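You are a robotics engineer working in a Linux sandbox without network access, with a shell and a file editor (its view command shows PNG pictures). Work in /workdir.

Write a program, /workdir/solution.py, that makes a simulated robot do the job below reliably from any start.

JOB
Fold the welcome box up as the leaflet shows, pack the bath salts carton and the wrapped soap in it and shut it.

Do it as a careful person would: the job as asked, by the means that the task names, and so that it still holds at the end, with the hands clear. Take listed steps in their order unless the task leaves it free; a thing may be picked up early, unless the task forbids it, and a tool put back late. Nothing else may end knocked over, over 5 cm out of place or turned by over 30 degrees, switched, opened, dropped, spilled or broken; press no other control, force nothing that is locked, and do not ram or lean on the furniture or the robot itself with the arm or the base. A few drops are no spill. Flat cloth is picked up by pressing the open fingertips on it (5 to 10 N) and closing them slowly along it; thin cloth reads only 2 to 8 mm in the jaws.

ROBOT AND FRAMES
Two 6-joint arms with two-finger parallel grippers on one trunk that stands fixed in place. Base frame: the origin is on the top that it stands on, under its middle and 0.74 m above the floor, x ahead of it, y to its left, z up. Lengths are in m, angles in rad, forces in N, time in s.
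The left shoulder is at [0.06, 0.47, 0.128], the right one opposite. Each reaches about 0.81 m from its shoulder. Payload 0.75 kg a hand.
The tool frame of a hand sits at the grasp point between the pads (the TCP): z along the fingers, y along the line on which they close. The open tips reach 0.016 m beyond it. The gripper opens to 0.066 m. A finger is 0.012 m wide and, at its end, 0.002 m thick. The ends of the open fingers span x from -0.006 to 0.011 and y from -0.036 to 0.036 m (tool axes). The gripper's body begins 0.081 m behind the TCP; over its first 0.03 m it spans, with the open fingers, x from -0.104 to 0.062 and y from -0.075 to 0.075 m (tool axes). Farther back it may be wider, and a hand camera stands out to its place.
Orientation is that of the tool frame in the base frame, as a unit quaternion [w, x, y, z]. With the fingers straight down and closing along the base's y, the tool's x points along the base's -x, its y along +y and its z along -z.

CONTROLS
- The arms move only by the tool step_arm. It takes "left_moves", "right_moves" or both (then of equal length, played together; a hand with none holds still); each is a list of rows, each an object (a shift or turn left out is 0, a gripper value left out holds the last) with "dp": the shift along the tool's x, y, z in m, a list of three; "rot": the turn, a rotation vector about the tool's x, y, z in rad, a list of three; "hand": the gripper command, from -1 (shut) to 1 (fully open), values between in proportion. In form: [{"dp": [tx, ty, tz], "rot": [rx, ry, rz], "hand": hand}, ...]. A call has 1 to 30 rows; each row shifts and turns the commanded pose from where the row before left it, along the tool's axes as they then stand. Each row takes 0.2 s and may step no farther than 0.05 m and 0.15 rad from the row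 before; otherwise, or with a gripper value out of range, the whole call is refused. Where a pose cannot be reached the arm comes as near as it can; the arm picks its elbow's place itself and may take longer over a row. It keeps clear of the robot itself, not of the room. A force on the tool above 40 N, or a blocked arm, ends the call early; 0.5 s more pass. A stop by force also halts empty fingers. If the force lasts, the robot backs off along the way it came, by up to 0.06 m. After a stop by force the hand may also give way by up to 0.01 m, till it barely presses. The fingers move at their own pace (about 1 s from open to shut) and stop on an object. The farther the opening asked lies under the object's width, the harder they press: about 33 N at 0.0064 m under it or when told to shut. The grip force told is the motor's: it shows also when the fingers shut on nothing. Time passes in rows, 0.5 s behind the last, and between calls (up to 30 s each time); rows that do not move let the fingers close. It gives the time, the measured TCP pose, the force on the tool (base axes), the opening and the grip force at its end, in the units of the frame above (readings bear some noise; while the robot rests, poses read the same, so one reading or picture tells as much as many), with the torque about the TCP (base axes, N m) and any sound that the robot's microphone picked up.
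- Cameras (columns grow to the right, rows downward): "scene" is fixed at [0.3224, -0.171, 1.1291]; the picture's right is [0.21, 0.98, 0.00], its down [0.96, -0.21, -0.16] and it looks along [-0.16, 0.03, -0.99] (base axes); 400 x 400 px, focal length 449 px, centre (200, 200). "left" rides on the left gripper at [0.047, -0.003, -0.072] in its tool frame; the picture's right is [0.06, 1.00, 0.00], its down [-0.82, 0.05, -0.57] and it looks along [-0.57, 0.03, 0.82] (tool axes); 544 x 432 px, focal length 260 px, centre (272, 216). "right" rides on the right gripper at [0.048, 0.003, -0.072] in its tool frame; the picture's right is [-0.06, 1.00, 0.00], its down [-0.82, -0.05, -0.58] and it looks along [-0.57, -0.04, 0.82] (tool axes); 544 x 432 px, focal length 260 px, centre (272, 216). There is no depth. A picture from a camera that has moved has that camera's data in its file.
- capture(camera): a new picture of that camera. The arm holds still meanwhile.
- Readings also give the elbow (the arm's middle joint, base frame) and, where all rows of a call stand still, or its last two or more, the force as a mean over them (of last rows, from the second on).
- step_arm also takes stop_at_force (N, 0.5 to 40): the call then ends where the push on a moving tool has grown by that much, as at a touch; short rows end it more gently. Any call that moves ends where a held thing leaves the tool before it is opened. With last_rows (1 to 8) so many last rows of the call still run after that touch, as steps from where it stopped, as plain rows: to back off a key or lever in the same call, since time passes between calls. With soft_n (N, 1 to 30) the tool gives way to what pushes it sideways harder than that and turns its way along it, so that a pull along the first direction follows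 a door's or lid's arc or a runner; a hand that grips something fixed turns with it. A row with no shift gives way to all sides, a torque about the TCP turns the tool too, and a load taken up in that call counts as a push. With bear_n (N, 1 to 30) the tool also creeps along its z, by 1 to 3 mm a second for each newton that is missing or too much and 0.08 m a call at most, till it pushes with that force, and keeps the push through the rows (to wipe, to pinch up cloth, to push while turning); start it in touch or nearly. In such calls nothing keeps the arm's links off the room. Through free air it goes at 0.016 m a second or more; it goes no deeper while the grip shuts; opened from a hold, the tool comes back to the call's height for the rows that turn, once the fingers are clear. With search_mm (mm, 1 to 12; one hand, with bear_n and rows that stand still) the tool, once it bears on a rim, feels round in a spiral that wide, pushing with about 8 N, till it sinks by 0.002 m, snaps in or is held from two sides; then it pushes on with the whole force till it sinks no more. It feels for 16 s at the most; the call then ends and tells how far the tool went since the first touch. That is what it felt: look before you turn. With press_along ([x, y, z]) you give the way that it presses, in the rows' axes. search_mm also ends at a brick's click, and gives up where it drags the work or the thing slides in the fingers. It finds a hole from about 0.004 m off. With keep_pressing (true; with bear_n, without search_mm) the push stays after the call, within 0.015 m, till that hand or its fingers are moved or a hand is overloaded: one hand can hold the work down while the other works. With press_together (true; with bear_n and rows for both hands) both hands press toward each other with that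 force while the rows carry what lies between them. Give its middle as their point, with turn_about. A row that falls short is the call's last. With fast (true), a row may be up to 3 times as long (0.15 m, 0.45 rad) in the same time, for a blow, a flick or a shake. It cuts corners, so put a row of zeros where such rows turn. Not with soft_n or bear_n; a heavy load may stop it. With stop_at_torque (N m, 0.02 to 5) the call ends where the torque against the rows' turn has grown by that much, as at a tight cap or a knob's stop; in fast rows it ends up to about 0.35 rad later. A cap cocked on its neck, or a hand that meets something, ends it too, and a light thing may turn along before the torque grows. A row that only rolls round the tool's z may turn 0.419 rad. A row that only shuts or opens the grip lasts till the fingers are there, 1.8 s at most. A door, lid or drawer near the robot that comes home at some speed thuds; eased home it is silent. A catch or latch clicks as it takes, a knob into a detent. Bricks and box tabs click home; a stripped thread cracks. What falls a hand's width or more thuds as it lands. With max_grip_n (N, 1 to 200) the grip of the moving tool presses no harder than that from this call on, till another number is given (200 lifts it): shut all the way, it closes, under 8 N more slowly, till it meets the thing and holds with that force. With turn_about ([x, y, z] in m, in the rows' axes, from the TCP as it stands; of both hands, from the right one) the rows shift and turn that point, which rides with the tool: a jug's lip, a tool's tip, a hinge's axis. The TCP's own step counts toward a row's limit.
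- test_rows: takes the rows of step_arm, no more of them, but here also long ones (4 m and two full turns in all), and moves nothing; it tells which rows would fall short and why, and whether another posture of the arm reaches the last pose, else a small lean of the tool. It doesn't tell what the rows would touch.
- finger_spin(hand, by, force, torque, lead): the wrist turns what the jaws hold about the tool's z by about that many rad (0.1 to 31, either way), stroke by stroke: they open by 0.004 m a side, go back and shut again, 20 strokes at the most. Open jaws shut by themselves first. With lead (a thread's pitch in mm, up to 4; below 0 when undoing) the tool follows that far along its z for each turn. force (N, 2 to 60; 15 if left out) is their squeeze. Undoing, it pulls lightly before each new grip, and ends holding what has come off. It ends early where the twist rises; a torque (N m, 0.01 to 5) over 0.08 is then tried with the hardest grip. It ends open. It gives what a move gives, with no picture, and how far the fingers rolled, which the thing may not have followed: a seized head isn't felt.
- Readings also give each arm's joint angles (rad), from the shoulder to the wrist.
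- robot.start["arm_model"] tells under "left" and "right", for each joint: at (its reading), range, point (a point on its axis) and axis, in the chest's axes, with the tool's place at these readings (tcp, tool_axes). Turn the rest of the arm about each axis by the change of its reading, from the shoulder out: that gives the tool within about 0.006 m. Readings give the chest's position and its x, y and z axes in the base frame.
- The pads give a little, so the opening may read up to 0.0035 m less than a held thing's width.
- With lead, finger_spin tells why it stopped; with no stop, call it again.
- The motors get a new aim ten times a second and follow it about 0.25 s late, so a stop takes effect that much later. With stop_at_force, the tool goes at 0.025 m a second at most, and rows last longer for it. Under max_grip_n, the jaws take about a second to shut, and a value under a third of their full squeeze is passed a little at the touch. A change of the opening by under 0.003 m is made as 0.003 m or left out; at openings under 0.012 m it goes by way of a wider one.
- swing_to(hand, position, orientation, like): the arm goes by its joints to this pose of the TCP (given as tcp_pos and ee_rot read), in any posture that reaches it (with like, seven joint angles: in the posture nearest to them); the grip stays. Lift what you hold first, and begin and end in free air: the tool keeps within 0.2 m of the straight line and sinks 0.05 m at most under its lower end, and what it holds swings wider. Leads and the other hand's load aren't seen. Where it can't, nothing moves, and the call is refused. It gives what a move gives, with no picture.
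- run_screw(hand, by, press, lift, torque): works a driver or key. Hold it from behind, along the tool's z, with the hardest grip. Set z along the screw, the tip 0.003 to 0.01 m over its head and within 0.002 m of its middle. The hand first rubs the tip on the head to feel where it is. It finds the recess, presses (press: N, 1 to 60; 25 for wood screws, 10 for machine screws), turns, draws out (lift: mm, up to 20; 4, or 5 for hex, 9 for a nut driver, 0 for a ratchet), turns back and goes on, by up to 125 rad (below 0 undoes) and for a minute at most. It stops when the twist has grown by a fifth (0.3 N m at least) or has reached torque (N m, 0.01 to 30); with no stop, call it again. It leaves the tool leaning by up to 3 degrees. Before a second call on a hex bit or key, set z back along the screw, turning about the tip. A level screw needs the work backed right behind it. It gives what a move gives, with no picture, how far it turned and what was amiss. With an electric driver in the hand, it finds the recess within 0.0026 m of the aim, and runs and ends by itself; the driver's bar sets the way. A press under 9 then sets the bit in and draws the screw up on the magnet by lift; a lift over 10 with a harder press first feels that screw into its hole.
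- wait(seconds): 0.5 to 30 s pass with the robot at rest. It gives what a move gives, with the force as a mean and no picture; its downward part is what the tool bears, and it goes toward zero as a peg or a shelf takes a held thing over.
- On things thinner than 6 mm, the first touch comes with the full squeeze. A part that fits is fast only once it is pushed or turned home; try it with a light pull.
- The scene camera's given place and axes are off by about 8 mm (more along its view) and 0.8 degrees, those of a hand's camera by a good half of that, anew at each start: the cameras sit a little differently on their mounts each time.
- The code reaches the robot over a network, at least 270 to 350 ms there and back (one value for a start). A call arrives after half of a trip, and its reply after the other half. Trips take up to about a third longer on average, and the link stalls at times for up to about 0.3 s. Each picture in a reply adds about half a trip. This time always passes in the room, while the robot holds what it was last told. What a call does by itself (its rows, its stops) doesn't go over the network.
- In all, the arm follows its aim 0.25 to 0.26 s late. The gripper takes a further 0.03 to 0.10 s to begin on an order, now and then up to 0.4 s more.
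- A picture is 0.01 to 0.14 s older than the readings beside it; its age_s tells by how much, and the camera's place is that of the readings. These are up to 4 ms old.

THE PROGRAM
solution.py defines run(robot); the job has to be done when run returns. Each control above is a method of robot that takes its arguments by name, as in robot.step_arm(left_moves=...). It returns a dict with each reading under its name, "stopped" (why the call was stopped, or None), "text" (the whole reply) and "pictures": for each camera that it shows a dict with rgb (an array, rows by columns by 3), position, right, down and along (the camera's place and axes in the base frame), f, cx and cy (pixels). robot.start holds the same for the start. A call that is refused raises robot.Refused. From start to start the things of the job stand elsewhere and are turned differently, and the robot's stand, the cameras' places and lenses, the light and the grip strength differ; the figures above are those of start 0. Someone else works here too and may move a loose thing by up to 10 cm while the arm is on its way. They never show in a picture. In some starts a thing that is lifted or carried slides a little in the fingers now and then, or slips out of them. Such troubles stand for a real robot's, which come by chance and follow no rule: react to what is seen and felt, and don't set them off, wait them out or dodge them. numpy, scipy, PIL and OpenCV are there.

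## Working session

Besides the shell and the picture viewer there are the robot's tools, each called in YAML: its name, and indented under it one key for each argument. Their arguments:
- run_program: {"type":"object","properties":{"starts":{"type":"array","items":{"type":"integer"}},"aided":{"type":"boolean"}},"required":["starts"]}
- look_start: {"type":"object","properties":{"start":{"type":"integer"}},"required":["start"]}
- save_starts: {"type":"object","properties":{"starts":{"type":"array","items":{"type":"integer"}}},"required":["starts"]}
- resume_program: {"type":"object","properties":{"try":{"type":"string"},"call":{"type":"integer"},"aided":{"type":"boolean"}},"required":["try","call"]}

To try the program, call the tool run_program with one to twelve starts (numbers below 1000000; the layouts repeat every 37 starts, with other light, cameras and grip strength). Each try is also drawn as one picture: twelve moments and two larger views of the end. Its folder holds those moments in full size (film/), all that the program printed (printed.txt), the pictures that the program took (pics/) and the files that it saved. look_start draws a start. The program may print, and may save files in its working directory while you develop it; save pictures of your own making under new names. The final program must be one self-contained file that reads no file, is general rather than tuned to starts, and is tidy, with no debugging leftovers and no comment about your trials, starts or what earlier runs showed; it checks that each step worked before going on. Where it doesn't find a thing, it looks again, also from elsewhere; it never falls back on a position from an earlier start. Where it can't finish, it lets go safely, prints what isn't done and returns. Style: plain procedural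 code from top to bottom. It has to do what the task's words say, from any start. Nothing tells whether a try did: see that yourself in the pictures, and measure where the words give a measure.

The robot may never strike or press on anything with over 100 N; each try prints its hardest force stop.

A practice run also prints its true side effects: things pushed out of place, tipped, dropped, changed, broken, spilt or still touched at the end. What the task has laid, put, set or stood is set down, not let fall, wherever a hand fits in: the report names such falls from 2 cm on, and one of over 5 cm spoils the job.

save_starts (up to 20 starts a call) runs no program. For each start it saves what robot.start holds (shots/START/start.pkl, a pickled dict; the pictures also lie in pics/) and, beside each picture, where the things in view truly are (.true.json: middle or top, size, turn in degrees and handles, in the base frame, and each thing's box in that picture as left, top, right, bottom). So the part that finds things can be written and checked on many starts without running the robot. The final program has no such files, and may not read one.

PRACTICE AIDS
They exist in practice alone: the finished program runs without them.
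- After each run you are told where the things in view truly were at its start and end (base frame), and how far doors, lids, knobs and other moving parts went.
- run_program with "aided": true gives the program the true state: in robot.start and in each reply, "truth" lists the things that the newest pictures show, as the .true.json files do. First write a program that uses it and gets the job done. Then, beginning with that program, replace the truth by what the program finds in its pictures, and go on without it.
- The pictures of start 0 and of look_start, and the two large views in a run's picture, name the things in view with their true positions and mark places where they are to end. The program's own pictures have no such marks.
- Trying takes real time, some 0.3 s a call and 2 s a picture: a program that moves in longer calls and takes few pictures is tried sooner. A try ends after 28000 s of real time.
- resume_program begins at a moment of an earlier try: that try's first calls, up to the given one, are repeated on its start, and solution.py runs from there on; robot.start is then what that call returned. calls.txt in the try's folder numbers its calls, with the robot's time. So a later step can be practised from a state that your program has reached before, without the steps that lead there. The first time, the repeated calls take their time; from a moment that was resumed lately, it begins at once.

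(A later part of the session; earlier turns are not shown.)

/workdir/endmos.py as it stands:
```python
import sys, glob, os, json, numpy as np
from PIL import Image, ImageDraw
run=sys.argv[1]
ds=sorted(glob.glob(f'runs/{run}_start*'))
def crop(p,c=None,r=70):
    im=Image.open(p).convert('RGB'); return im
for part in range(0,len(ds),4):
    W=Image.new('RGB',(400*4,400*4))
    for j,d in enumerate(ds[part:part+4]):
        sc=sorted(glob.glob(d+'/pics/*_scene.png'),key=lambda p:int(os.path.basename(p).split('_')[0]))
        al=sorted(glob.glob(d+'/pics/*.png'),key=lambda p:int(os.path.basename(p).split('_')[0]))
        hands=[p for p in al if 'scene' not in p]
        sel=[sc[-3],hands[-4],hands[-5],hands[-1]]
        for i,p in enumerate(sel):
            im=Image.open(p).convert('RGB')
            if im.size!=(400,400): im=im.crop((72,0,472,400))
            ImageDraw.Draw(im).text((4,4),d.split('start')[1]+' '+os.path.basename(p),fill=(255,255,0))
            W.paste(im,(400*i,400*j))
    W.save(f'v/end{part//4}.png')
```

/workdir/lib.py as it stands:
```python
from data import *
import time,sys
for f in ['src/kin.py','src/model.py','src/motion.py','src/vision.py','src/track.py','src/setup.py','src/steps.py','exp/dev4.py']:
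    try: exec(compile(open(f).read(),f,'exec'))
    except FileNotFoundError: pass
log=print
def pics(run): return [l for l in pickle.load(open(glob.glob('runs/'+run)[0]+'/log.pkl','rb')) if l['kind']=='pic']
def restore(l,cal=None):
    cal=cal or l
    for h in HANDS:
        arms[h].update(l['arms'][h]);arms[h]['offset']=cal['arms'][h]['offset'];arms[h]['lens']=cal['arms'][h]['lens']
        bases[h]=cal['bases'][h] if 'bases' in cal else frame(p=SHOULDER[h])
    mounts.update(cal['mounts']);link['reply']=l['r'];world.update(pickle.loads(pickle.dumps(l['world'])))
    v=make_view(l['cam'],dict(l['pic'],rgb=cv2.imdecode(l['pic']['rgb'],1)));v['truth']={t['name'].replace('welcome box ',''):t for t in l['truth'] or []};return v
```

```bash
cd /workdir && cat dry.py; cat dr.sh; cat db.py; cat v/db0.txt v/db1.txt; ls -d tries/098* 2>/dev/null || ls | head -80; ps aux | grep python | head
```

```text
exec(open('lib.py').read())
import traceback
class Refused(Exception): pass
class Fake:
    Refused=Refused
    def __init__(s): s.t=0
    def reply(s):
        r={'stopped':None,'text':''}
        for h in HANDS:
            q=arms[h]['aim'];T=forward(h,q);x,y,z,w=Rotation.from_matrix(T[:3,:3]).as_quat()
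            m=min((q-JOINT_RANGE[:,0]).min(),(JOINT_RANGE[:,1]-q).min())
            if m<0: OUT.append('LIMIT%s'%h[0])
            r.update({h+'_tcp_pos':T[:3,3],h+'_ee_rot':[w,x,y,z],h+'_joint angles':np.insert(q*JOINT_SIGNS[h],2,0),h+'_contact_force':-arms[h]['push'],h+'_finger_gap':0.006 if arms[h]['gap']==0.0025 else max(arms[h]['gap'],0.0015),h+'_grasp_force':15})
        return r
    def step_arm(s,**k):
        s.t+=0.9+0.2*len(list(k.values())[0]);r=s.reply()
        if any(arms[h]['gap']==0.0045 for h in HANDS): r['text']='click'
        return r
    def swing_to(s,**k): s.t+=2.5;return s.reply()
    def wait(s,seconds): s.t+=seconds;return s.reply()
def layout(s,rng=None):
    T=truth(s);b=T['welcome box'];A=b['yaw']<0
    for h in HANDS: arms[h].update({'aim':REST[h].copy(),'sent':chain(REST[h]),'gap':FULL_GAP,'at work':False,'push':np.zeros(3)});arms[h].pop('holds',None)
    world.clear();world.update(angles=dict.fromkeys(NAMES[1:],0.),tabs=dict.fromkeys(HANDS,0),items={},bottle=None,**{"not set down":set()},box=on_table(*b['centre'][:2],np.radians(b['yaw'])),facing=0. if A else np.pi)
    world['edge']=EDGE[s];world['table']=sorted([world['edge'],world['edge']+2*np.cos(world['facing'])])
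    l=T.get('leaflet',{'centre':[-0.18,0.1],'yaw':90});L=on_table(*l['centre'][:2],np.radians(l['yaw']+90))@frame(p=(-0.094,0,0))
    face = leaflet_points(np.linspace(-1, 1, 21), np.linspace(0, 1, 12));back = leaflet_points((-1, 1), np.linspace(0, 2, 12)) * [1, 1, 0]
    sh=[t for k,t in T.items() if 'sham' in k];c=sh[0]['centre'] if sh else ((0.42,0.28) if A else (-0.12,-0.33))
    world['clutter']=np.r_[balls(apply(L,np.r_[face,back]),0.008),[(*c[:2],0.008,0.022),(*c[:2],0.043,0.022)]]
    for n in ITEMS: world['items'][n]=frame(rz(np.radians(T[n]['yaw'])),[*T[n]['centre'][:2],ITEMS[n][2]/2])
    map_room();link['robot']=Fake();link['reply']=link['robot'].reply()
try: EDGE=pickle.load(open('edges.pkl','rb'))
except FileNotFoundError:
    EDGE={}
    for s in range(37):
        st=start(s);link['reply']=st;wood_tones.clear()
        for h in HANDS: take_up_pose(h)
        try: EDGE[s]=find_table_edge([make_view('scene',st['pictures']['scene'])],0. if truth(s)['welcome box']['yaw']<0 else np.pi)
        except Trouble: EDGE[s]=None
    pickle.dump(EDGE,open('edges.pkl','wb'));print(EDGE)
OUT=[]
take_view=lambda c:None;agreement=lambda *a:1;fit_box=lambda *a:None;find_block=lambda v,c,s,near,*a:(near,1);share=lambda *a:np.zeros(1);note_item=lambda *a:True
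_tr=travel;_sw=swing;_bn=bottleneck;TS=[]
def bottleneck(r): b=_bn(r);TS.append((b,r.min()>=min(0.035,r[0]-0.003,r[-1]-0.003)));return b
def travel(*a,**k):
    TS.clear();_tr(*a,**k);old=next((i for i,t in enumerate(TS) if t[1]),None);new=int(np.argmax([min(t[0],1)-0.0003*i for i,t in enumerate(TS)]))
    if old is not None and old!=new and (TS[old][0]<0.02 or new>2): OUT.append('<%d:%.0f>%d:%.0f>'%(old,TS[old][0]*1e3,new,min(TS[new][0]*1e3,60)))
_ap=approach
def approach(hand,options,states,gap,things=None):
    e=plan(hand,options,states,gap,things=things)[0]
    if e<-0.2: OUT.append('%s%.2f'%(hand[0],e))
    if e==-np.inf: D['fail']=(hand,options,states,gap,snapshot())
    return _ap(hand,options,states,gap,things)
def why(hand,options,states,gap,box=None,things=None):
    box=world['box'] if box is None else box;things=surroundings(hand) if things is None else things;R=[]
    for i,(cost,poses,lab) in enumerate(options):
        for Q,room in joint_paths(hand,box@np.array(poses)):
            if room<-0.3: continue
            far=np.array([[9,9,9.]]);c=np.array([(clearance(hand,q,gap,things,far,True),clearance(hand,q,gap,balls(far),box_points(box@states[min(k,len(states)-1)][0],states[min(k,len(states)-1)][1]),True)) for k,q in enumerate(Q)])
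            R.append((min(room/0.2,c.min()/0.015),'opt %d room %.2f things %.0f@%d card %.0f@%d'%(i,room,c[:,0].min()*1e3,c[:,0].argmin(),c[:,1].min()*1e3,c[:,1].argmin()),Q.min(0).round(1),Q.max(0).round(1)))
    for r in sorted(R,key=lambda r:-r[0])[:4]: print('   ',*r[1:])
SN={'raise_front':'RF','fold_back':'FB','carry':'C','square_front':'SF','fold_front_ear':'fe','fold_back_ear':'be','fold_side':'S','pack':'P','fold_wing':'w','fold_tuck':'T','squeeze_wing':'q','shut_lid':'L'}
def go(s,stop=None,verbose=False,prep=None):
    layout(s);OUT.clear();tries=Counter();t=time.time()
    if prep: prep()
    try:
        while step:=next_step(tries):
            name,folds,action,*a=step;tries[name]+=1;n=SN.get(action.__name__,action.__name__)
            if n==stop: break
            OUT.append(n);B=world['box'];I=dict(world['items'])
            ab={k:inv(B)@P for k,P in I.items() if tries[k+' packed'] and packed(k,0.03) and k not in folds}
            if tries[name]>7: raise Trouble('loop')
            try: action(*a)
            except Trouble as e:
                if 'drawn out' not in str(e) and n!='draw_out': raise
                OUT[-1]+='*' if 'drawn out' in str(e) else '!'
            for h in HANDS: let_go(h)
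            if B is not world['box']: OUT[-1]+='(%.0f,%.0f,%.0f)'%(*world['box'][:2,3]*100,np.degrees(yaw_of(world['box'])))
            for k in I:
                if I[k] is not world['items'][k] and not packed(k): OUT[-1]+='[%s %.0f,%.0f]'%(k[0],*world['items'][k][:2,3]*100)
            look(folds);world['items'].update({k:world['box']@P for k,P in ab.items()})
    except Trouble as e:
        OUT.append('FAIL '+' '.join(f.name for f in traceback.extract_tb(sys.exc_info()[2])[1:])+': '+str(e))
        if verbose and 'fail' in D: why(*D.pop('fail')[:4])
    print(s,' '.join(OUT),'| %.0fs cpu %.0f'%(link['robot'].t,time.time()-t),flush=True)
if __name__=='__main__':
    for s in sys.argv[2:]: go(int(s),sys.argv[1],True)
#!/bin/bash
export OMP_NUM_THREADS=1 OPENBLAS_NUM_THREADS=1; st=$1; shift; echo $@ | xargs -n 1 -P 2 python3 dry.py $st 2>&1 | cut -c1-230
import sys
A=sys.argv[1:];src=open('dry.py').read();exec(src[:src.index("if __name__")])
for s in range(int(A[0]),74,2):
    rng=np.random.default_rng(s)
    def prep():
        for k in range(50):
            a,d=rng.uniform(0,360),rng.uniform(0.05,0.1);B=shifted(world['box'],d*cos(a),d*sin(a));P=box_points(B,world['angles'])
            if card_room(flat_pose(B)[None],world['angles'])[0,1]>0.005 and inland(B[:3,3])>0.05 and all(block_distance(p,item_block(n),balls(P))>0.003 for n,p in world['items'].items()): world['box']=B;break
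        OUT.append('@%.0f,%.0f,%.0f'%(*world['box'][:2,3]*100,np.degrees(yaw_of(world['box']))))
    go(s%37,'SF',False,prep)
Traceback (most recent call last):
  File "/workdir/db.py", line 10, in <module>
    go(s%37,'SF',False,prep)
    ~~^^^^^^^^^^^^^^^^^^^^^^
  File "<string>", line 65, in go
  File "/workdir/db.py", line 8, in prep
    if card_room(flat_pose(B)[None],world['angles'])[0,1]>0.005 and inland(B[:3,3])>0.05 and all(block_distance(p,item_block(n),balls(P))>0.003 for n,p in world['items'].items()): world['box']=B;break
       ~~~~~~~~~^^^^^^^^^^^^^^^^^^^^^^^^^^^^^^^^^^^^
  File "src/steps.py", line 212, in card_room
    return np.c_[feet[:, (points[:, 2] > 0.003) | all_lifted].min(1), clutter.min(1)]
                 ~~~~~~~~~~~~~~~~~~~~~~~~~~~~~~~~~~~~~~~~~~~~~~~~^^^
ValueError: zero-size array to reduction operation minimum which has no identity
Traceback (most recent call last):
  File "/workdir/db.py", line 10, in <module>
    go(s%37,'SF',False,prep)
    ~~^^^^^^^^^^^^^^^^^^^^^^
  File "<string>", line 65, in go
  File "/workdir/db.py", line 8, in prep
    if card_room(flat_pose(B)[None],world['angles'])[0,1]>0.005 and inland(B[:3,3])>0.05 and all(block_distance(p,item_block(n),balls(P))>0.003 for n,p in world['items'].items()): world['box']=B;break
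       ~~~~~~~~~^^^^^^^^^^^^^^^^^^^^^^^^^^^^^^^^^^^^
  File "src/steps.py", line 212, in card_room
    return np.c_[feet[:, (points[:, 2] > 0.003) | all_lifted].min(1), clutter.min(1)]
                 ~~~~~~~~~~~~~~~~~~~~~~~~~~~~~~~~~~~~~~~~~~~~~~~~^^^
ValueError: zero-size array to reduction operation minimum which has no identity
cal1.pkl
cal1.py
cal2.pkl
cal2.py
cal3.py
cal4.py
cal5.py
cal6.py
d1.py
d2.py
d3.py
d4.py
data.py
db.py
dp.py
dp2.py
dp3.py
dr.sh
dry.py
dump.py
e1.py
e2.py
e3.py
e4.py
e5.py
e6.py
ed.py
edges.pkl
endmos.py
exp
fin.sh
ie.py
ie2.py
it.py
iv.py
jq.py
kinfit.py
lg.sh
lib.py
mk.sh
mk0.sh
mos.py
mv.py
oe.py
off.py
off2.py
old
pics
pk.py
pm.py
reach1.py
rect0.py
rect1.py
rs.py
rs2.py
runs
shots
show.py
sl.py
sm.sh
solution.py
src
st1.py
st2.py
st3.py
st4.py
st5.py
st6.py
st7.py
start0
sw.py
sw2.py
t1.py
t12.py
t15.py
t15b.py
t2.py
t3.py
t4.py
agent    18108  0.0  0.0   4320  2684 ?        S    00:47   0:00 grep python
```

```bash
cd /workdir && cat src/main.py src/motion.py
```

```text
def undone():
    tray = all(map(latched, HANDS))
    parts = [("folding the box up", tray)] + [("packing the " + name, tray and packed(name, 0.03)) for name in ITEMS]
    return [part for part, done in parts + [("shutting the box", tray and lid_down())] if not done]


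def run(robot):
    try:
        raise_arms(robot)
        get_ready()
        do_job(Counter())
    except (Trouble, robot.Refused) as trouble:
        print("Giving up: %s." % trouble)
    for clear_off in (let_go_both, rest_both):
        with suppress(Trouble, robot.Refused):
            clear_off()
    print("Not done: %s." % ", ".join(undone()) if undone() else "The box is folded, packed and shut.")


# ---------------------------------------------------------------- what is known

class Trouble(Exception):
    """A step did not go as planned."""


class NoRoom(Trouble):
    """A step cannot be done where things now stand."""


class NoGrasp(NoRoom):
    """An item cannot be picked up where it lies."""


link = {}
arms = {hand: {"offset": np.zeros(6), "lead": np.zeros(6), "push": np.zeros(3), "gap": FULL_GAP, "at work": False,
               "balked": []} for hand in HANDS}
mounts = dict.fromkeys(HANDS + ("scene",), np.eye(4))
world = {"box": np.eye(4), "angles": dict.fromkeys(NAMES[1:], 0.0), "tabs": dict.fromkeys(HANDS, 0),
         "table": (-1.0, 1.0), "clutter": np.zeros((0, 4)), "items": {}, "not set down": set()}


def other(hand):
    return HANDS[hand == "left"]


def sin(degrees):
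    return np.sin(np.radians(degrees))


def cos(degrees):
    return np.cos(np.radians(degrees))


def shifted(T, x=0.0, y=0.0, z=0.0):
    return frame(p=(x, y, z)) @ T


def drawn_back(T, distance):
    return T @ frame(p=(0, 0, -distance))


def tool_pose(place, z, x, point=TIP):
    """The tool pose with these axes that has `point` of the tool at `place`."""
    z = unit(z)
    x = unit(np.asarray(x, float) - z * (z @ x))
    R = np.c_[x, np.cross(z, x), z]
    return frame(R, np.asarray(place, float) - R @ point)


# ---------------------------------------------------------------- moving the arms

STIFFNESS = np.array([55, 210, 190, 50, 70, 9.0])
SAG = np.radians([0, 0.12, 0.1, 0.3, 0.2, 0])
FRICTION = np.radians([0.12, 0.13, 0.13, 0.2, 0.2, 0.16])


def act(control, **arguments):
    reply = link["reply"] = getattr(link["robot"], control)(**arguments)
    if "locking" in world:
        world["tabs"][world["locking"]] += reply["text"].count("click")
    return reply


def motor_joints(hand):
    return unchain(read_pose(link["reply"], hand), read_joints(link["reply"], hand))


def true_pose(hand):
    return forward(hand, motor_joints(hand) + arms[hand]["offset"])


def aim(hand):
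    return forward(hand, arms[hand]["aim"])


def felt_force(hand):
    return np.array(link["reply"][hand + "_contact_force"])


def felt_gap(hand):
    return link["reply"][hand + "_finger_gap"]


def command_for(hand, q):
    """The joint angles to ask for, so that the soft joints come to rest at q."""
    arm = arms[hand]
    arm["lead"] = np.clip(arm["lead"] + (q - arm["aim"]) / 0.002, -1, 1)
    arm["aim"] = q
    axes, places, weight = arm_statics(hand, q)
    torque = np.cross(axes, apply(forward(hand, q), TIP) - places) @ arm["push"]
    return q - arm["offset"] - SAG * weight + (FRICTION + 0.0013 * abs(weight)) * arm["lead"] + torque / STIFFNESS


def swing(hand, q):
    """Go straight through joint space: by the robot's own swing, or row by row where it declines."""
    arm = arms[hand]
    arm["push"] = np.zeros(3)
    stops = np.linspace(arm["aim"], q, int(abs(q - arm["aim"]).max() / 1.3) + 2)
    for start, end in zip(stops, stops[1:]):
        asked = command_for(hand, end)
        T = chain(asked)
        x, y, z, w = Rotation.from_matrix(T[:3, :3]).as_quat()
        try:
            act("swing_to", hand=hand, position=(SHOULDER[hand] + T[:3, 3]).tolist(), orientation=[w, x, y, z],
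                like=np.insert(asked * JOINT_SIGNS[hand], 2, 0).tolist())
            arm["sent"] = T
        except link["robot"].Refused:
            arm["aim"] = start
            count = int((abs(end - start) * [16, 16, 16, 11, 11, 11]).sum()) + 2
            move(hand, [forward(hand, p) for p in np.linspace(start, end, count)[1:]], 0.04)
        if link["reply"]["stopped"]:
            take_up_pose(hand)
            raise Trouble(link["reply"]["stopped"])


def take_up_pose(hand):
    """Go on from where the arm really is; a stop also sets the other arm's command to its reading."""
    arm = arms[hand]
    arm["aim"] = motor_joints(hand) + arm["offset"]
    arm["push"] = np.zeros(3)
    arm["sent"] = chain(command_for(hand, arm["aim"]))
    if link["reply"].get("stopped"):
        arms[other(hand)]["sent"] = read_pose(link["reply"], other(hand))


def lines(stops, step):
    """Poses in small steps from each stop to the next."""
    path = [stops[0]]
    for A, B in zip(stops, stops[1:]):
        turn, shift = rotvec(A[:3, :3].T @ B[:3, :3]), B[:3, 3] - A[:3, 3]
        count = int(max(np.linalg.norm(shift) / step, np.linalg.norm(turn) / 0.1)) + 1
        path += [frame(A[:3, :3] @ rot(turn * k / count), A[:3, 3] + shift * k / count) for k in range(1, count + 1)]
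    return path


def row_to(hand, T):
    arm = arms[hand]
    D = inv(arm["sent"]) @ chain(command_for(hand, inverse(hand, T, arm["aim"])))
    shift, turn = D[:3, 3].round(4), rotvec(D[:3, :3]).round(3)
    arm["sent"] = arm["sent"] @ frame(rot(turn), shift)
    return {"dp": shift.tolist(), "rot": turn.tolist()}


def grip_value(gap):
    return float(np.clip(2 * gap / FULL_GAP - 1, -1, 1))


def move(hand, poses, step=0.015, gap=None, push=None):
    """Lead the tool through poses, while the opening and the tip's push change evenly to new values."""
    arm = arms[hand]
    path = lines([aim(hand), *poses], step)
    pushes = np.linspace(arm["push"], arm["push"] if push is None else push, len(path))
    gaps = np.linspace(arm["gap"], arm["gap"] if gap is None else gap, len(path))
    for first in range(1, len(path), 30):
        rows = []
        for T, arm["push"], arm["gap"] in zip(path[first:first + 30], pushes[first:], gaps[first:]):
            rows.append(row_to(hand, T))
            if gap is not None:
                rows[-1]["hand"] = grip_value(arm["gap"])
        try:
            reason = act("step_arm", **{hand + "_moves": rows})["stopped"]
        except link["robot"].Refused as refusal:
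            reason = str(refusal)
        if reason:
            take_up_pose(hand)
            raise Trouble(reason)
        if "out of reach" in link["reply"]["text"] or "would meet" in link["reply"]["text"]:
            take_up_pose(hand)
            arm["balked"].append(arm["aim"])
            raise NoRoom("the %s arm falls short" % hand)


def set_gap(hand, gap):
    if gap != arms[hand]["gap"]:
        arms[hand]["gap"] = gap
        for _ in range(3):
            if not act("step_arm", **{hand + "_moves": [{"hand": grip_value(gap)}]})["stopped"]:
                return
            take_up_pose(hand)


def push_down(hand, force):
    move(hand, [aim(hand)], push=-force * EZ)


def bear(hand, force, free=None):
    """Push down with this force beyond what the hand felt when free."""
    if free is None:
        free = felt_force(hand)[2]
        push_down(hand, force)
    for _ in range(4):
        missing = force - (felt_force(hand)[2] - free)
        if missing > 1.5:
            push_down(hand, min(0.7 * missing, 5) - arms[hand]["push"][2])


def feel_down(hand, steps, step, force):
    """Sink step by step till the hand feels this much more force; tells whether it does."""
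    free = felt_force(hand)[2]
    for _ in range(steps):
        move(hand, [shifted(aim(hand), z=-step)])
        if felt_force(hand)[2] - free >= force:
            return True
    return False


def press_on(hand, T, force):
    """Feel down to a surface near the pose T and bear on it."""
    move(hand, [shifted(T, z=0.009)])
    move(hand, [shifted(T, z=0.004)], 0.002)
    free = felt_force(hand)[2]
    feel_down(hand, 12, 0.001, 2.5)
    bear(hand, force, free)


# ---------------------------------------------------------------- keeping clear

BODY = np.array([[(-112, -22, -136), (-60, 22, -95)], [(-62, -15, -135), (-20, 15, -105)],
                 [(20, -12, -92), (62, 12, -64)], [(-22, -75, -111), (22, 75, -81)],
                 [(-30, -35, -225), (30, 35, -111)]]) / 1000
FINGER = np.array([[(-7, 0, 4), (11, 6, 16)], [(-10, 0, -10), (13, 12, 4)], [(-15, 0, -28), (17, 20, -10)],
                   [(-21, 0, -50), (22, 31, -28)], [(-25, 0, -81), (25, 37, -50)]]) / 1000
CORNERS = np.array([(i, j, k) for i in (0, 1) for j in (0, 1) for k in (0, 1)])
POST = np.array([(-0.26 * max(z - 0.07, 0), 0, z, np.interp(z, (0.025, 0.1, 0.7), (0.053, 0.03, 0.05)))
                 for z in np.arange(0, 0.7, 0.025)])
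FEET = np.array([(SHOULDER[hand][0] - back, SHOULDER[hand][1], z, radius)
                 for hand in HANDS for back, z, radius in ((0, 0.01, 0.105), (0.11, 0.03, 0.06), (0.16, 0.03, 0.06))])
FIXTURES = np.r_[POST, FEET]
TRUNK = np.r_[POST, [(*SHOULDER[hand][:2], 0.11, 0.1) for hand in HANDS]]


def hand_blocks(gap):
    finger = FINGER + [0, gap / 2, 0]
    return np.concatenate([BODY, finger, finger * [1, -1, 1]])


def block_corners(blocks):
    return (blocks[:, :1] + CORNERS * (blocks[:, 1:] - blocks[:, :1])).reshape(-1, 3)


def balls(points, radius=0.0):
    return np.c_[points, np.full(len(points), radius)]


def link_balls(hand, q):
    places = arm_statics(hand, q)[1]
    return balls(np.r_[np.linspace(places[0], places[2], 7), np.linspace(places[2], places[3], 10)], 0.04)


def arm_balls(hand, q, gap):
    return np.r_[link_balls(hand, q), balls(apply(forward(hand, q), block_corners(hand_blocks(gap))), 0.005)]


def box_points(box, angles):
    frames = panel_frames(angles)
    return np.concatenate([apply(box @ frames[name], SURFACE[name]) for name in NAMES])


def item_block(name):
    return np.array([[-ITEMS[name] / 2, ITEMS[name] / 2]])


def item_balls(but=None):
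    points = [apply(pose, block_corners(item_block(name)) * [length, 1, 1])
              for name, pose in world["items"].items() if name != but for length in (1, 0.33)]
    return balls(np.reshape(points, (-1, 3)))


def scenery():
    return np.r_[FIXTURES, world["clutter"]]


def surroundings(hand, but=None):
    partner, items = arms[other(hand)], item_balls(but)
    outside = (abs(apply(inv(world["box"]), items[:, :3])[:, :2]) > [0.08, 0.056]).any(1)
    flat = world["angles"]["back"] < 50
    return np.r_[scenery(), items[outside | flat], arm_balls(other(hand), partner["aim"], partner["gap"])]


def block_distance(T, blocks, things):
    local = apply(inv(T), things[:, :3])
    close = np.linalg.norm(local - [0, 0, -0.1], axis=1) - things[:, 3] < 0.19
    beyond = abs(local[close, None] - blocks.mean(1)) - abs(blocks[:, 1] - blocks[:, 0]) / 2
    distance = np.linalg.norm(np.maximum(beyond, 0), axis=2) + np.minimum(beyond.max(2), 0)
    return (distance - things[close, 3:]).min(initial=0.06)


def ball_distance(a, b):
    return (cdist(a[:, :3], b[:, :3]) - a[:, 3:] - b[:, 3]).min(initial=1.0)


def clearance(hand, q, gap, things, card, handling=False):
    """The least room round the arm; while it handles something, its fingers may touch the card and the table's top."""
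    T, blocks, links = forward(hand, q), hand_blocks(gap), link_balls(hand, q)
    parts = np.r_[links, balls(apply(T, block_corners(blocks)))]
    parts[len(links) + 8 * len(BODY):, 2] += 0.02 * handling
    off_table = np.max([parts[:, 2], world["table"][0] - parts[:, 0], parts[:, 0] - world["table"][1]], 0) - parts[:, 3]
    return min(off_table.min(), block_distance(T, blocks, np.r_[things, links[:7]]),
               block_distance(T, BODY if handling else blocks, balls(card)),
               ball_distance(links[3:], np.r_[things, balls(card[::4])]))


def willingness(hand, q, gap):
    """From 0 to 1: how readily the robot, which judges its room to itself by the motors' readings, takes this posture."""
    as_read = shifted(chain(q - arms[hand]["offset"]), *SHOULDER[hand])
    return np.interp(block_distance(as_read, hand_blocks(gap), TRUNK), (-0.016, -0.004, 0.008), (0, 0.15, 1))


def joint_paths(hand, poses):
    """The joints' way along poses in either wrist posture, each with its room to the limits."""
    first = inverse(hand, poses[0])
    for start in (first, inverse(hand, poses[0], first + np.pi * np.eye(6)[3])):
        Q = [start]
        for T in poses[1:]:
            Q.append(inverse(hand, T, Q[-1]))
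        Q = np.unwrap(Q, axis=0)
        wrists = [np.linalg.norm((drawn_back(T, WRIST_TO_TCP)[:3, 3] - SHOULDER[hand])[:2]) for T in poses]
        yield Q, min((Q - JOINT_RANGE[:, 0]).min(), (JOINT_RANGE[:, 1] - Q).min(), Q[:, 2].min() - 0.45,
                     abs(Q[:, 4]).min() - 0.2, 4 * (min(wrists) - 0.14))


def best_way(hand, options, cards, gap, things):
    """Of (cost, poses, label) options, the one that the arm follows most freely: its score, joint angles and label."""
    def effort(Q):
        return 0.02 * abs(Q[0] - arms[hand]["aim"]).max() + sum(abs(Q - q).max(1).min() < 0.2 for q in arms[hand]["balked"])

    ranked = [(min(room / 0.2, 1), cost + effort(Q), Q, label)
              for cost, poses, label in options for Q, room in joint_paths(hand, poses) if room > 0]
    best = (-np.inf, None, None)
    for ease, cost, Q, label in sorted(ranked, key=lambda way: way[1] - way[0]):
        for k, q in enumerate(Q):
            if ease - cost <= best[0] or ease < 0:
                break
            ease = min(ease, clearance(hand, q, gap, things, cards[min(k, len(cards) - 1)], True) / 0.015,
                       willingness(hand, q, gap))
        if ease - cost > best[0] and ease >= 0:
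            best = (ease - cost, Q, label)
    return best


def raised(q, by):
    """The posture with the wrist this much higher, and drawn in toward the shoulder."""
    T = chain(q)
    out = drawn_back(T, WRIST_TO_TCP)[:2, 3]
    inward = -unit(out) * np.clip(np.linalg.norm(out) - 0.09, 0, 1.2 * by)
    return np.r_[unchain(shifted(T, *inward, by))[:3], q[3:]]


def bottleneck(rooms):
    """The least room along a way, apart from where it only widens from its start or narrows toward its end."""
    widest = np.minimum(np.maximum.accumulate(rooms), np.maximum.accumulate(rooms[::-1])[::-1])
    return rooms[rooms < widest - 0.003].min(initial=1.0)


def travel(hand, q, gap=FULL_GAP, box=None):
    """Bring the arm to joint angles q by the lowest way that keeps clear of everything."""
    set_gap(hand, gap)
    start, things = arms[hand]["aim"], surroundings(hand)
    card = box_points(world["box"] if box is None else box, world["angles"])

    def rooms(way):
        return np.array([clearance(hand, p, gap, things, card) for a, b in zip(way, way[1:])
                         for p in np.linspace(a, b, int((abs(b - a) * [20, 20, 20, 8, 8, 5]).max()) + 2)])

    ways = [[start, q]] + [[start, raised(start, by), raised(q, by), q] for by in (0.05, 0.1, 0.15, 0.22)]
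    ways += [[start, raised(start, by), raised(REST[hand], by), raised(q, by), q] for by in (0, 0.08, 0.16)]
    best = (-np.inf, None)
    for k, way in enumerate(ways):
        if best[0] < 0.035:
            best = max(best, (bottleneck(rooms(way)) - 0.0003 * k, way), key=lambda pair: pair[0])
    if best[0] < min(0.003, *rooms([start, start]), *rooms([q, q])) - 0.003:
        raise Trouble("no free way for the %s arm" % hand)
    for p in best[1][1:]:
        if abs(p - arms[hand]["aim"]).max() > 1e-6:
            swing(hand, p)


REST = {hand: inverse(hand, tool_pose([0.22, side * 0.26, 0.33], [0, -side * sin(22), -cos(22)], side * EY))
        for hand, side in (("left", 1), ("right", -1))}


def rest(hand):
    travel(hand, REST[hand])


def rest_both():
    for hand in HANDS:
        rest(hand)
```

```bash
cd /workdir && ls runs | tail -14; cat runs/098_start342/printed.txt | head -30; ls runs/098_start342 runs/098_start342/pics | head -120 | tr '\n' ' '; grep -c . runs/098_start342/calls.txt; cat pm.py
```

```text
097_start4
097_start6
098_start332
098_start334
098_start335
098_start336
098_start337
098_start338
098_start340
098_start342
098_start345
098_start348
098_start351
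098_start368
front wall up: no room to draw the bath salts carton out
front wall up: no room to draw the bath salts carton out
front wall up: no room to draw the bath salts carton out
front wall up: no room to draw the bath salts carton out
front wall up: no room to draw the bath salts carton out
front wall up: no room to draw the bath salts carton out
front wall up: no room to draw the bath salts carton out
front wall up: no room to draw the bath salts carton out
front wall up: no room to draw the bath salts carton out
front wall up: no room to draw the bath salts carton out
front wall up: no room to draw the bath salts carton out
front wall up: no room to draw the bath salts carton out
Giving up: the step 'front wall up' keeps failing.
Not done: folding the box up, packing the bath salts carton, packing the wrapped soap, shutting the box.
runs/098_start342: calls.txt film film.png pics printed.txt solution.py  runs/098_start342/pics: 000_left.json 000_left.png 000_right.json 000_right.png 000_scene.json 000_scene.png 008_left.json 008_left.png 009_right.json 009_right.png 010_scene.json 010_scene.png 012_left.json 012_left.png 017_left.json 017_left.png 021_left.json 021_left.png 025_left.json 025_left.png 027_left.json 027_left.png 031_left.json 031_left.png 036_left.json 036_left.png 038_left.json 038_left.png 043_right.json 043_right.png 047_right.json 047_right.png 050_right.json 050_right.png 054_right.json 054_right.png 058_right.json 058_right.png 062_right.json 062_right.png 065_right.json 065_right.png 069_right.json 069_right.png 075_left.json 075_left.png 076_right.json 076_right.png 077_scene.json 077_scene.png 083_right.json 083_right.png 084_scene.json 084_scene.png 108_left.json 108_left.png 109_right.json 109_right.png 110_scene.json 110_scene.png 115_right.json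 115_right.png 116_scene.json 116_scene.png 139_left.json 139_left.png 140_right.json 140_right.png 142_scene.json 142_scene.png 148_left.json 148_left.png 149_right.json 149_right.png 150_scene.json 150_scene.png 155_left.json 155_left.png 156_right.json 156_right.png 158_scene.json 158_scene.png 163_left.json 163_left.png 164_right.json 164_right.png 165_scene.json 165_scene.png 170_left.json 170_left.png 171_right.json 171_right.png 172_scene.json 172_scene.png 177_left.json 177_left.png 178_right.json 178_right.png 179_scene.json 179_scene.png 184_left.json 184_left.png 185_right.json 185_right.png 186_scene.json 186_scene.png 191_left.json 191_left.png 192_right.json 192_right.png 193_scene.json 205
import sys,glob
from PIL import Image,ImageDraw
d=glob.glob('runs/'+sys.argv[1])[0];cols=int(sys.argv[2]);ids=sys.argv[3:]
W=Image.new('RGB',(544*cols,432*((len(ids)+cols-1)//cols)))
for i,n in enumerate(ids):
    p=glob.glob(d+'/pics/%03d_*.png'%int(n))[0];im=Image.open(p).convert('RGB');ImageDraw.Draw(im).text((4,4),p.split('/')[-1],fill=(255,255,0));W.paste(im,(544*(i%cols),432*(i//cols)))
W.save('v/a.png')
```

```bash
cd /workdir && python3 endmos.py 098; ls v/end*
```

```text
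v/end0.png
v/end1.png
v/end2.png
```

```bash
cd /workdir && python3 pm.py 098_start342 3 77 110 142 140 149 150
```

```text
(no output)
```

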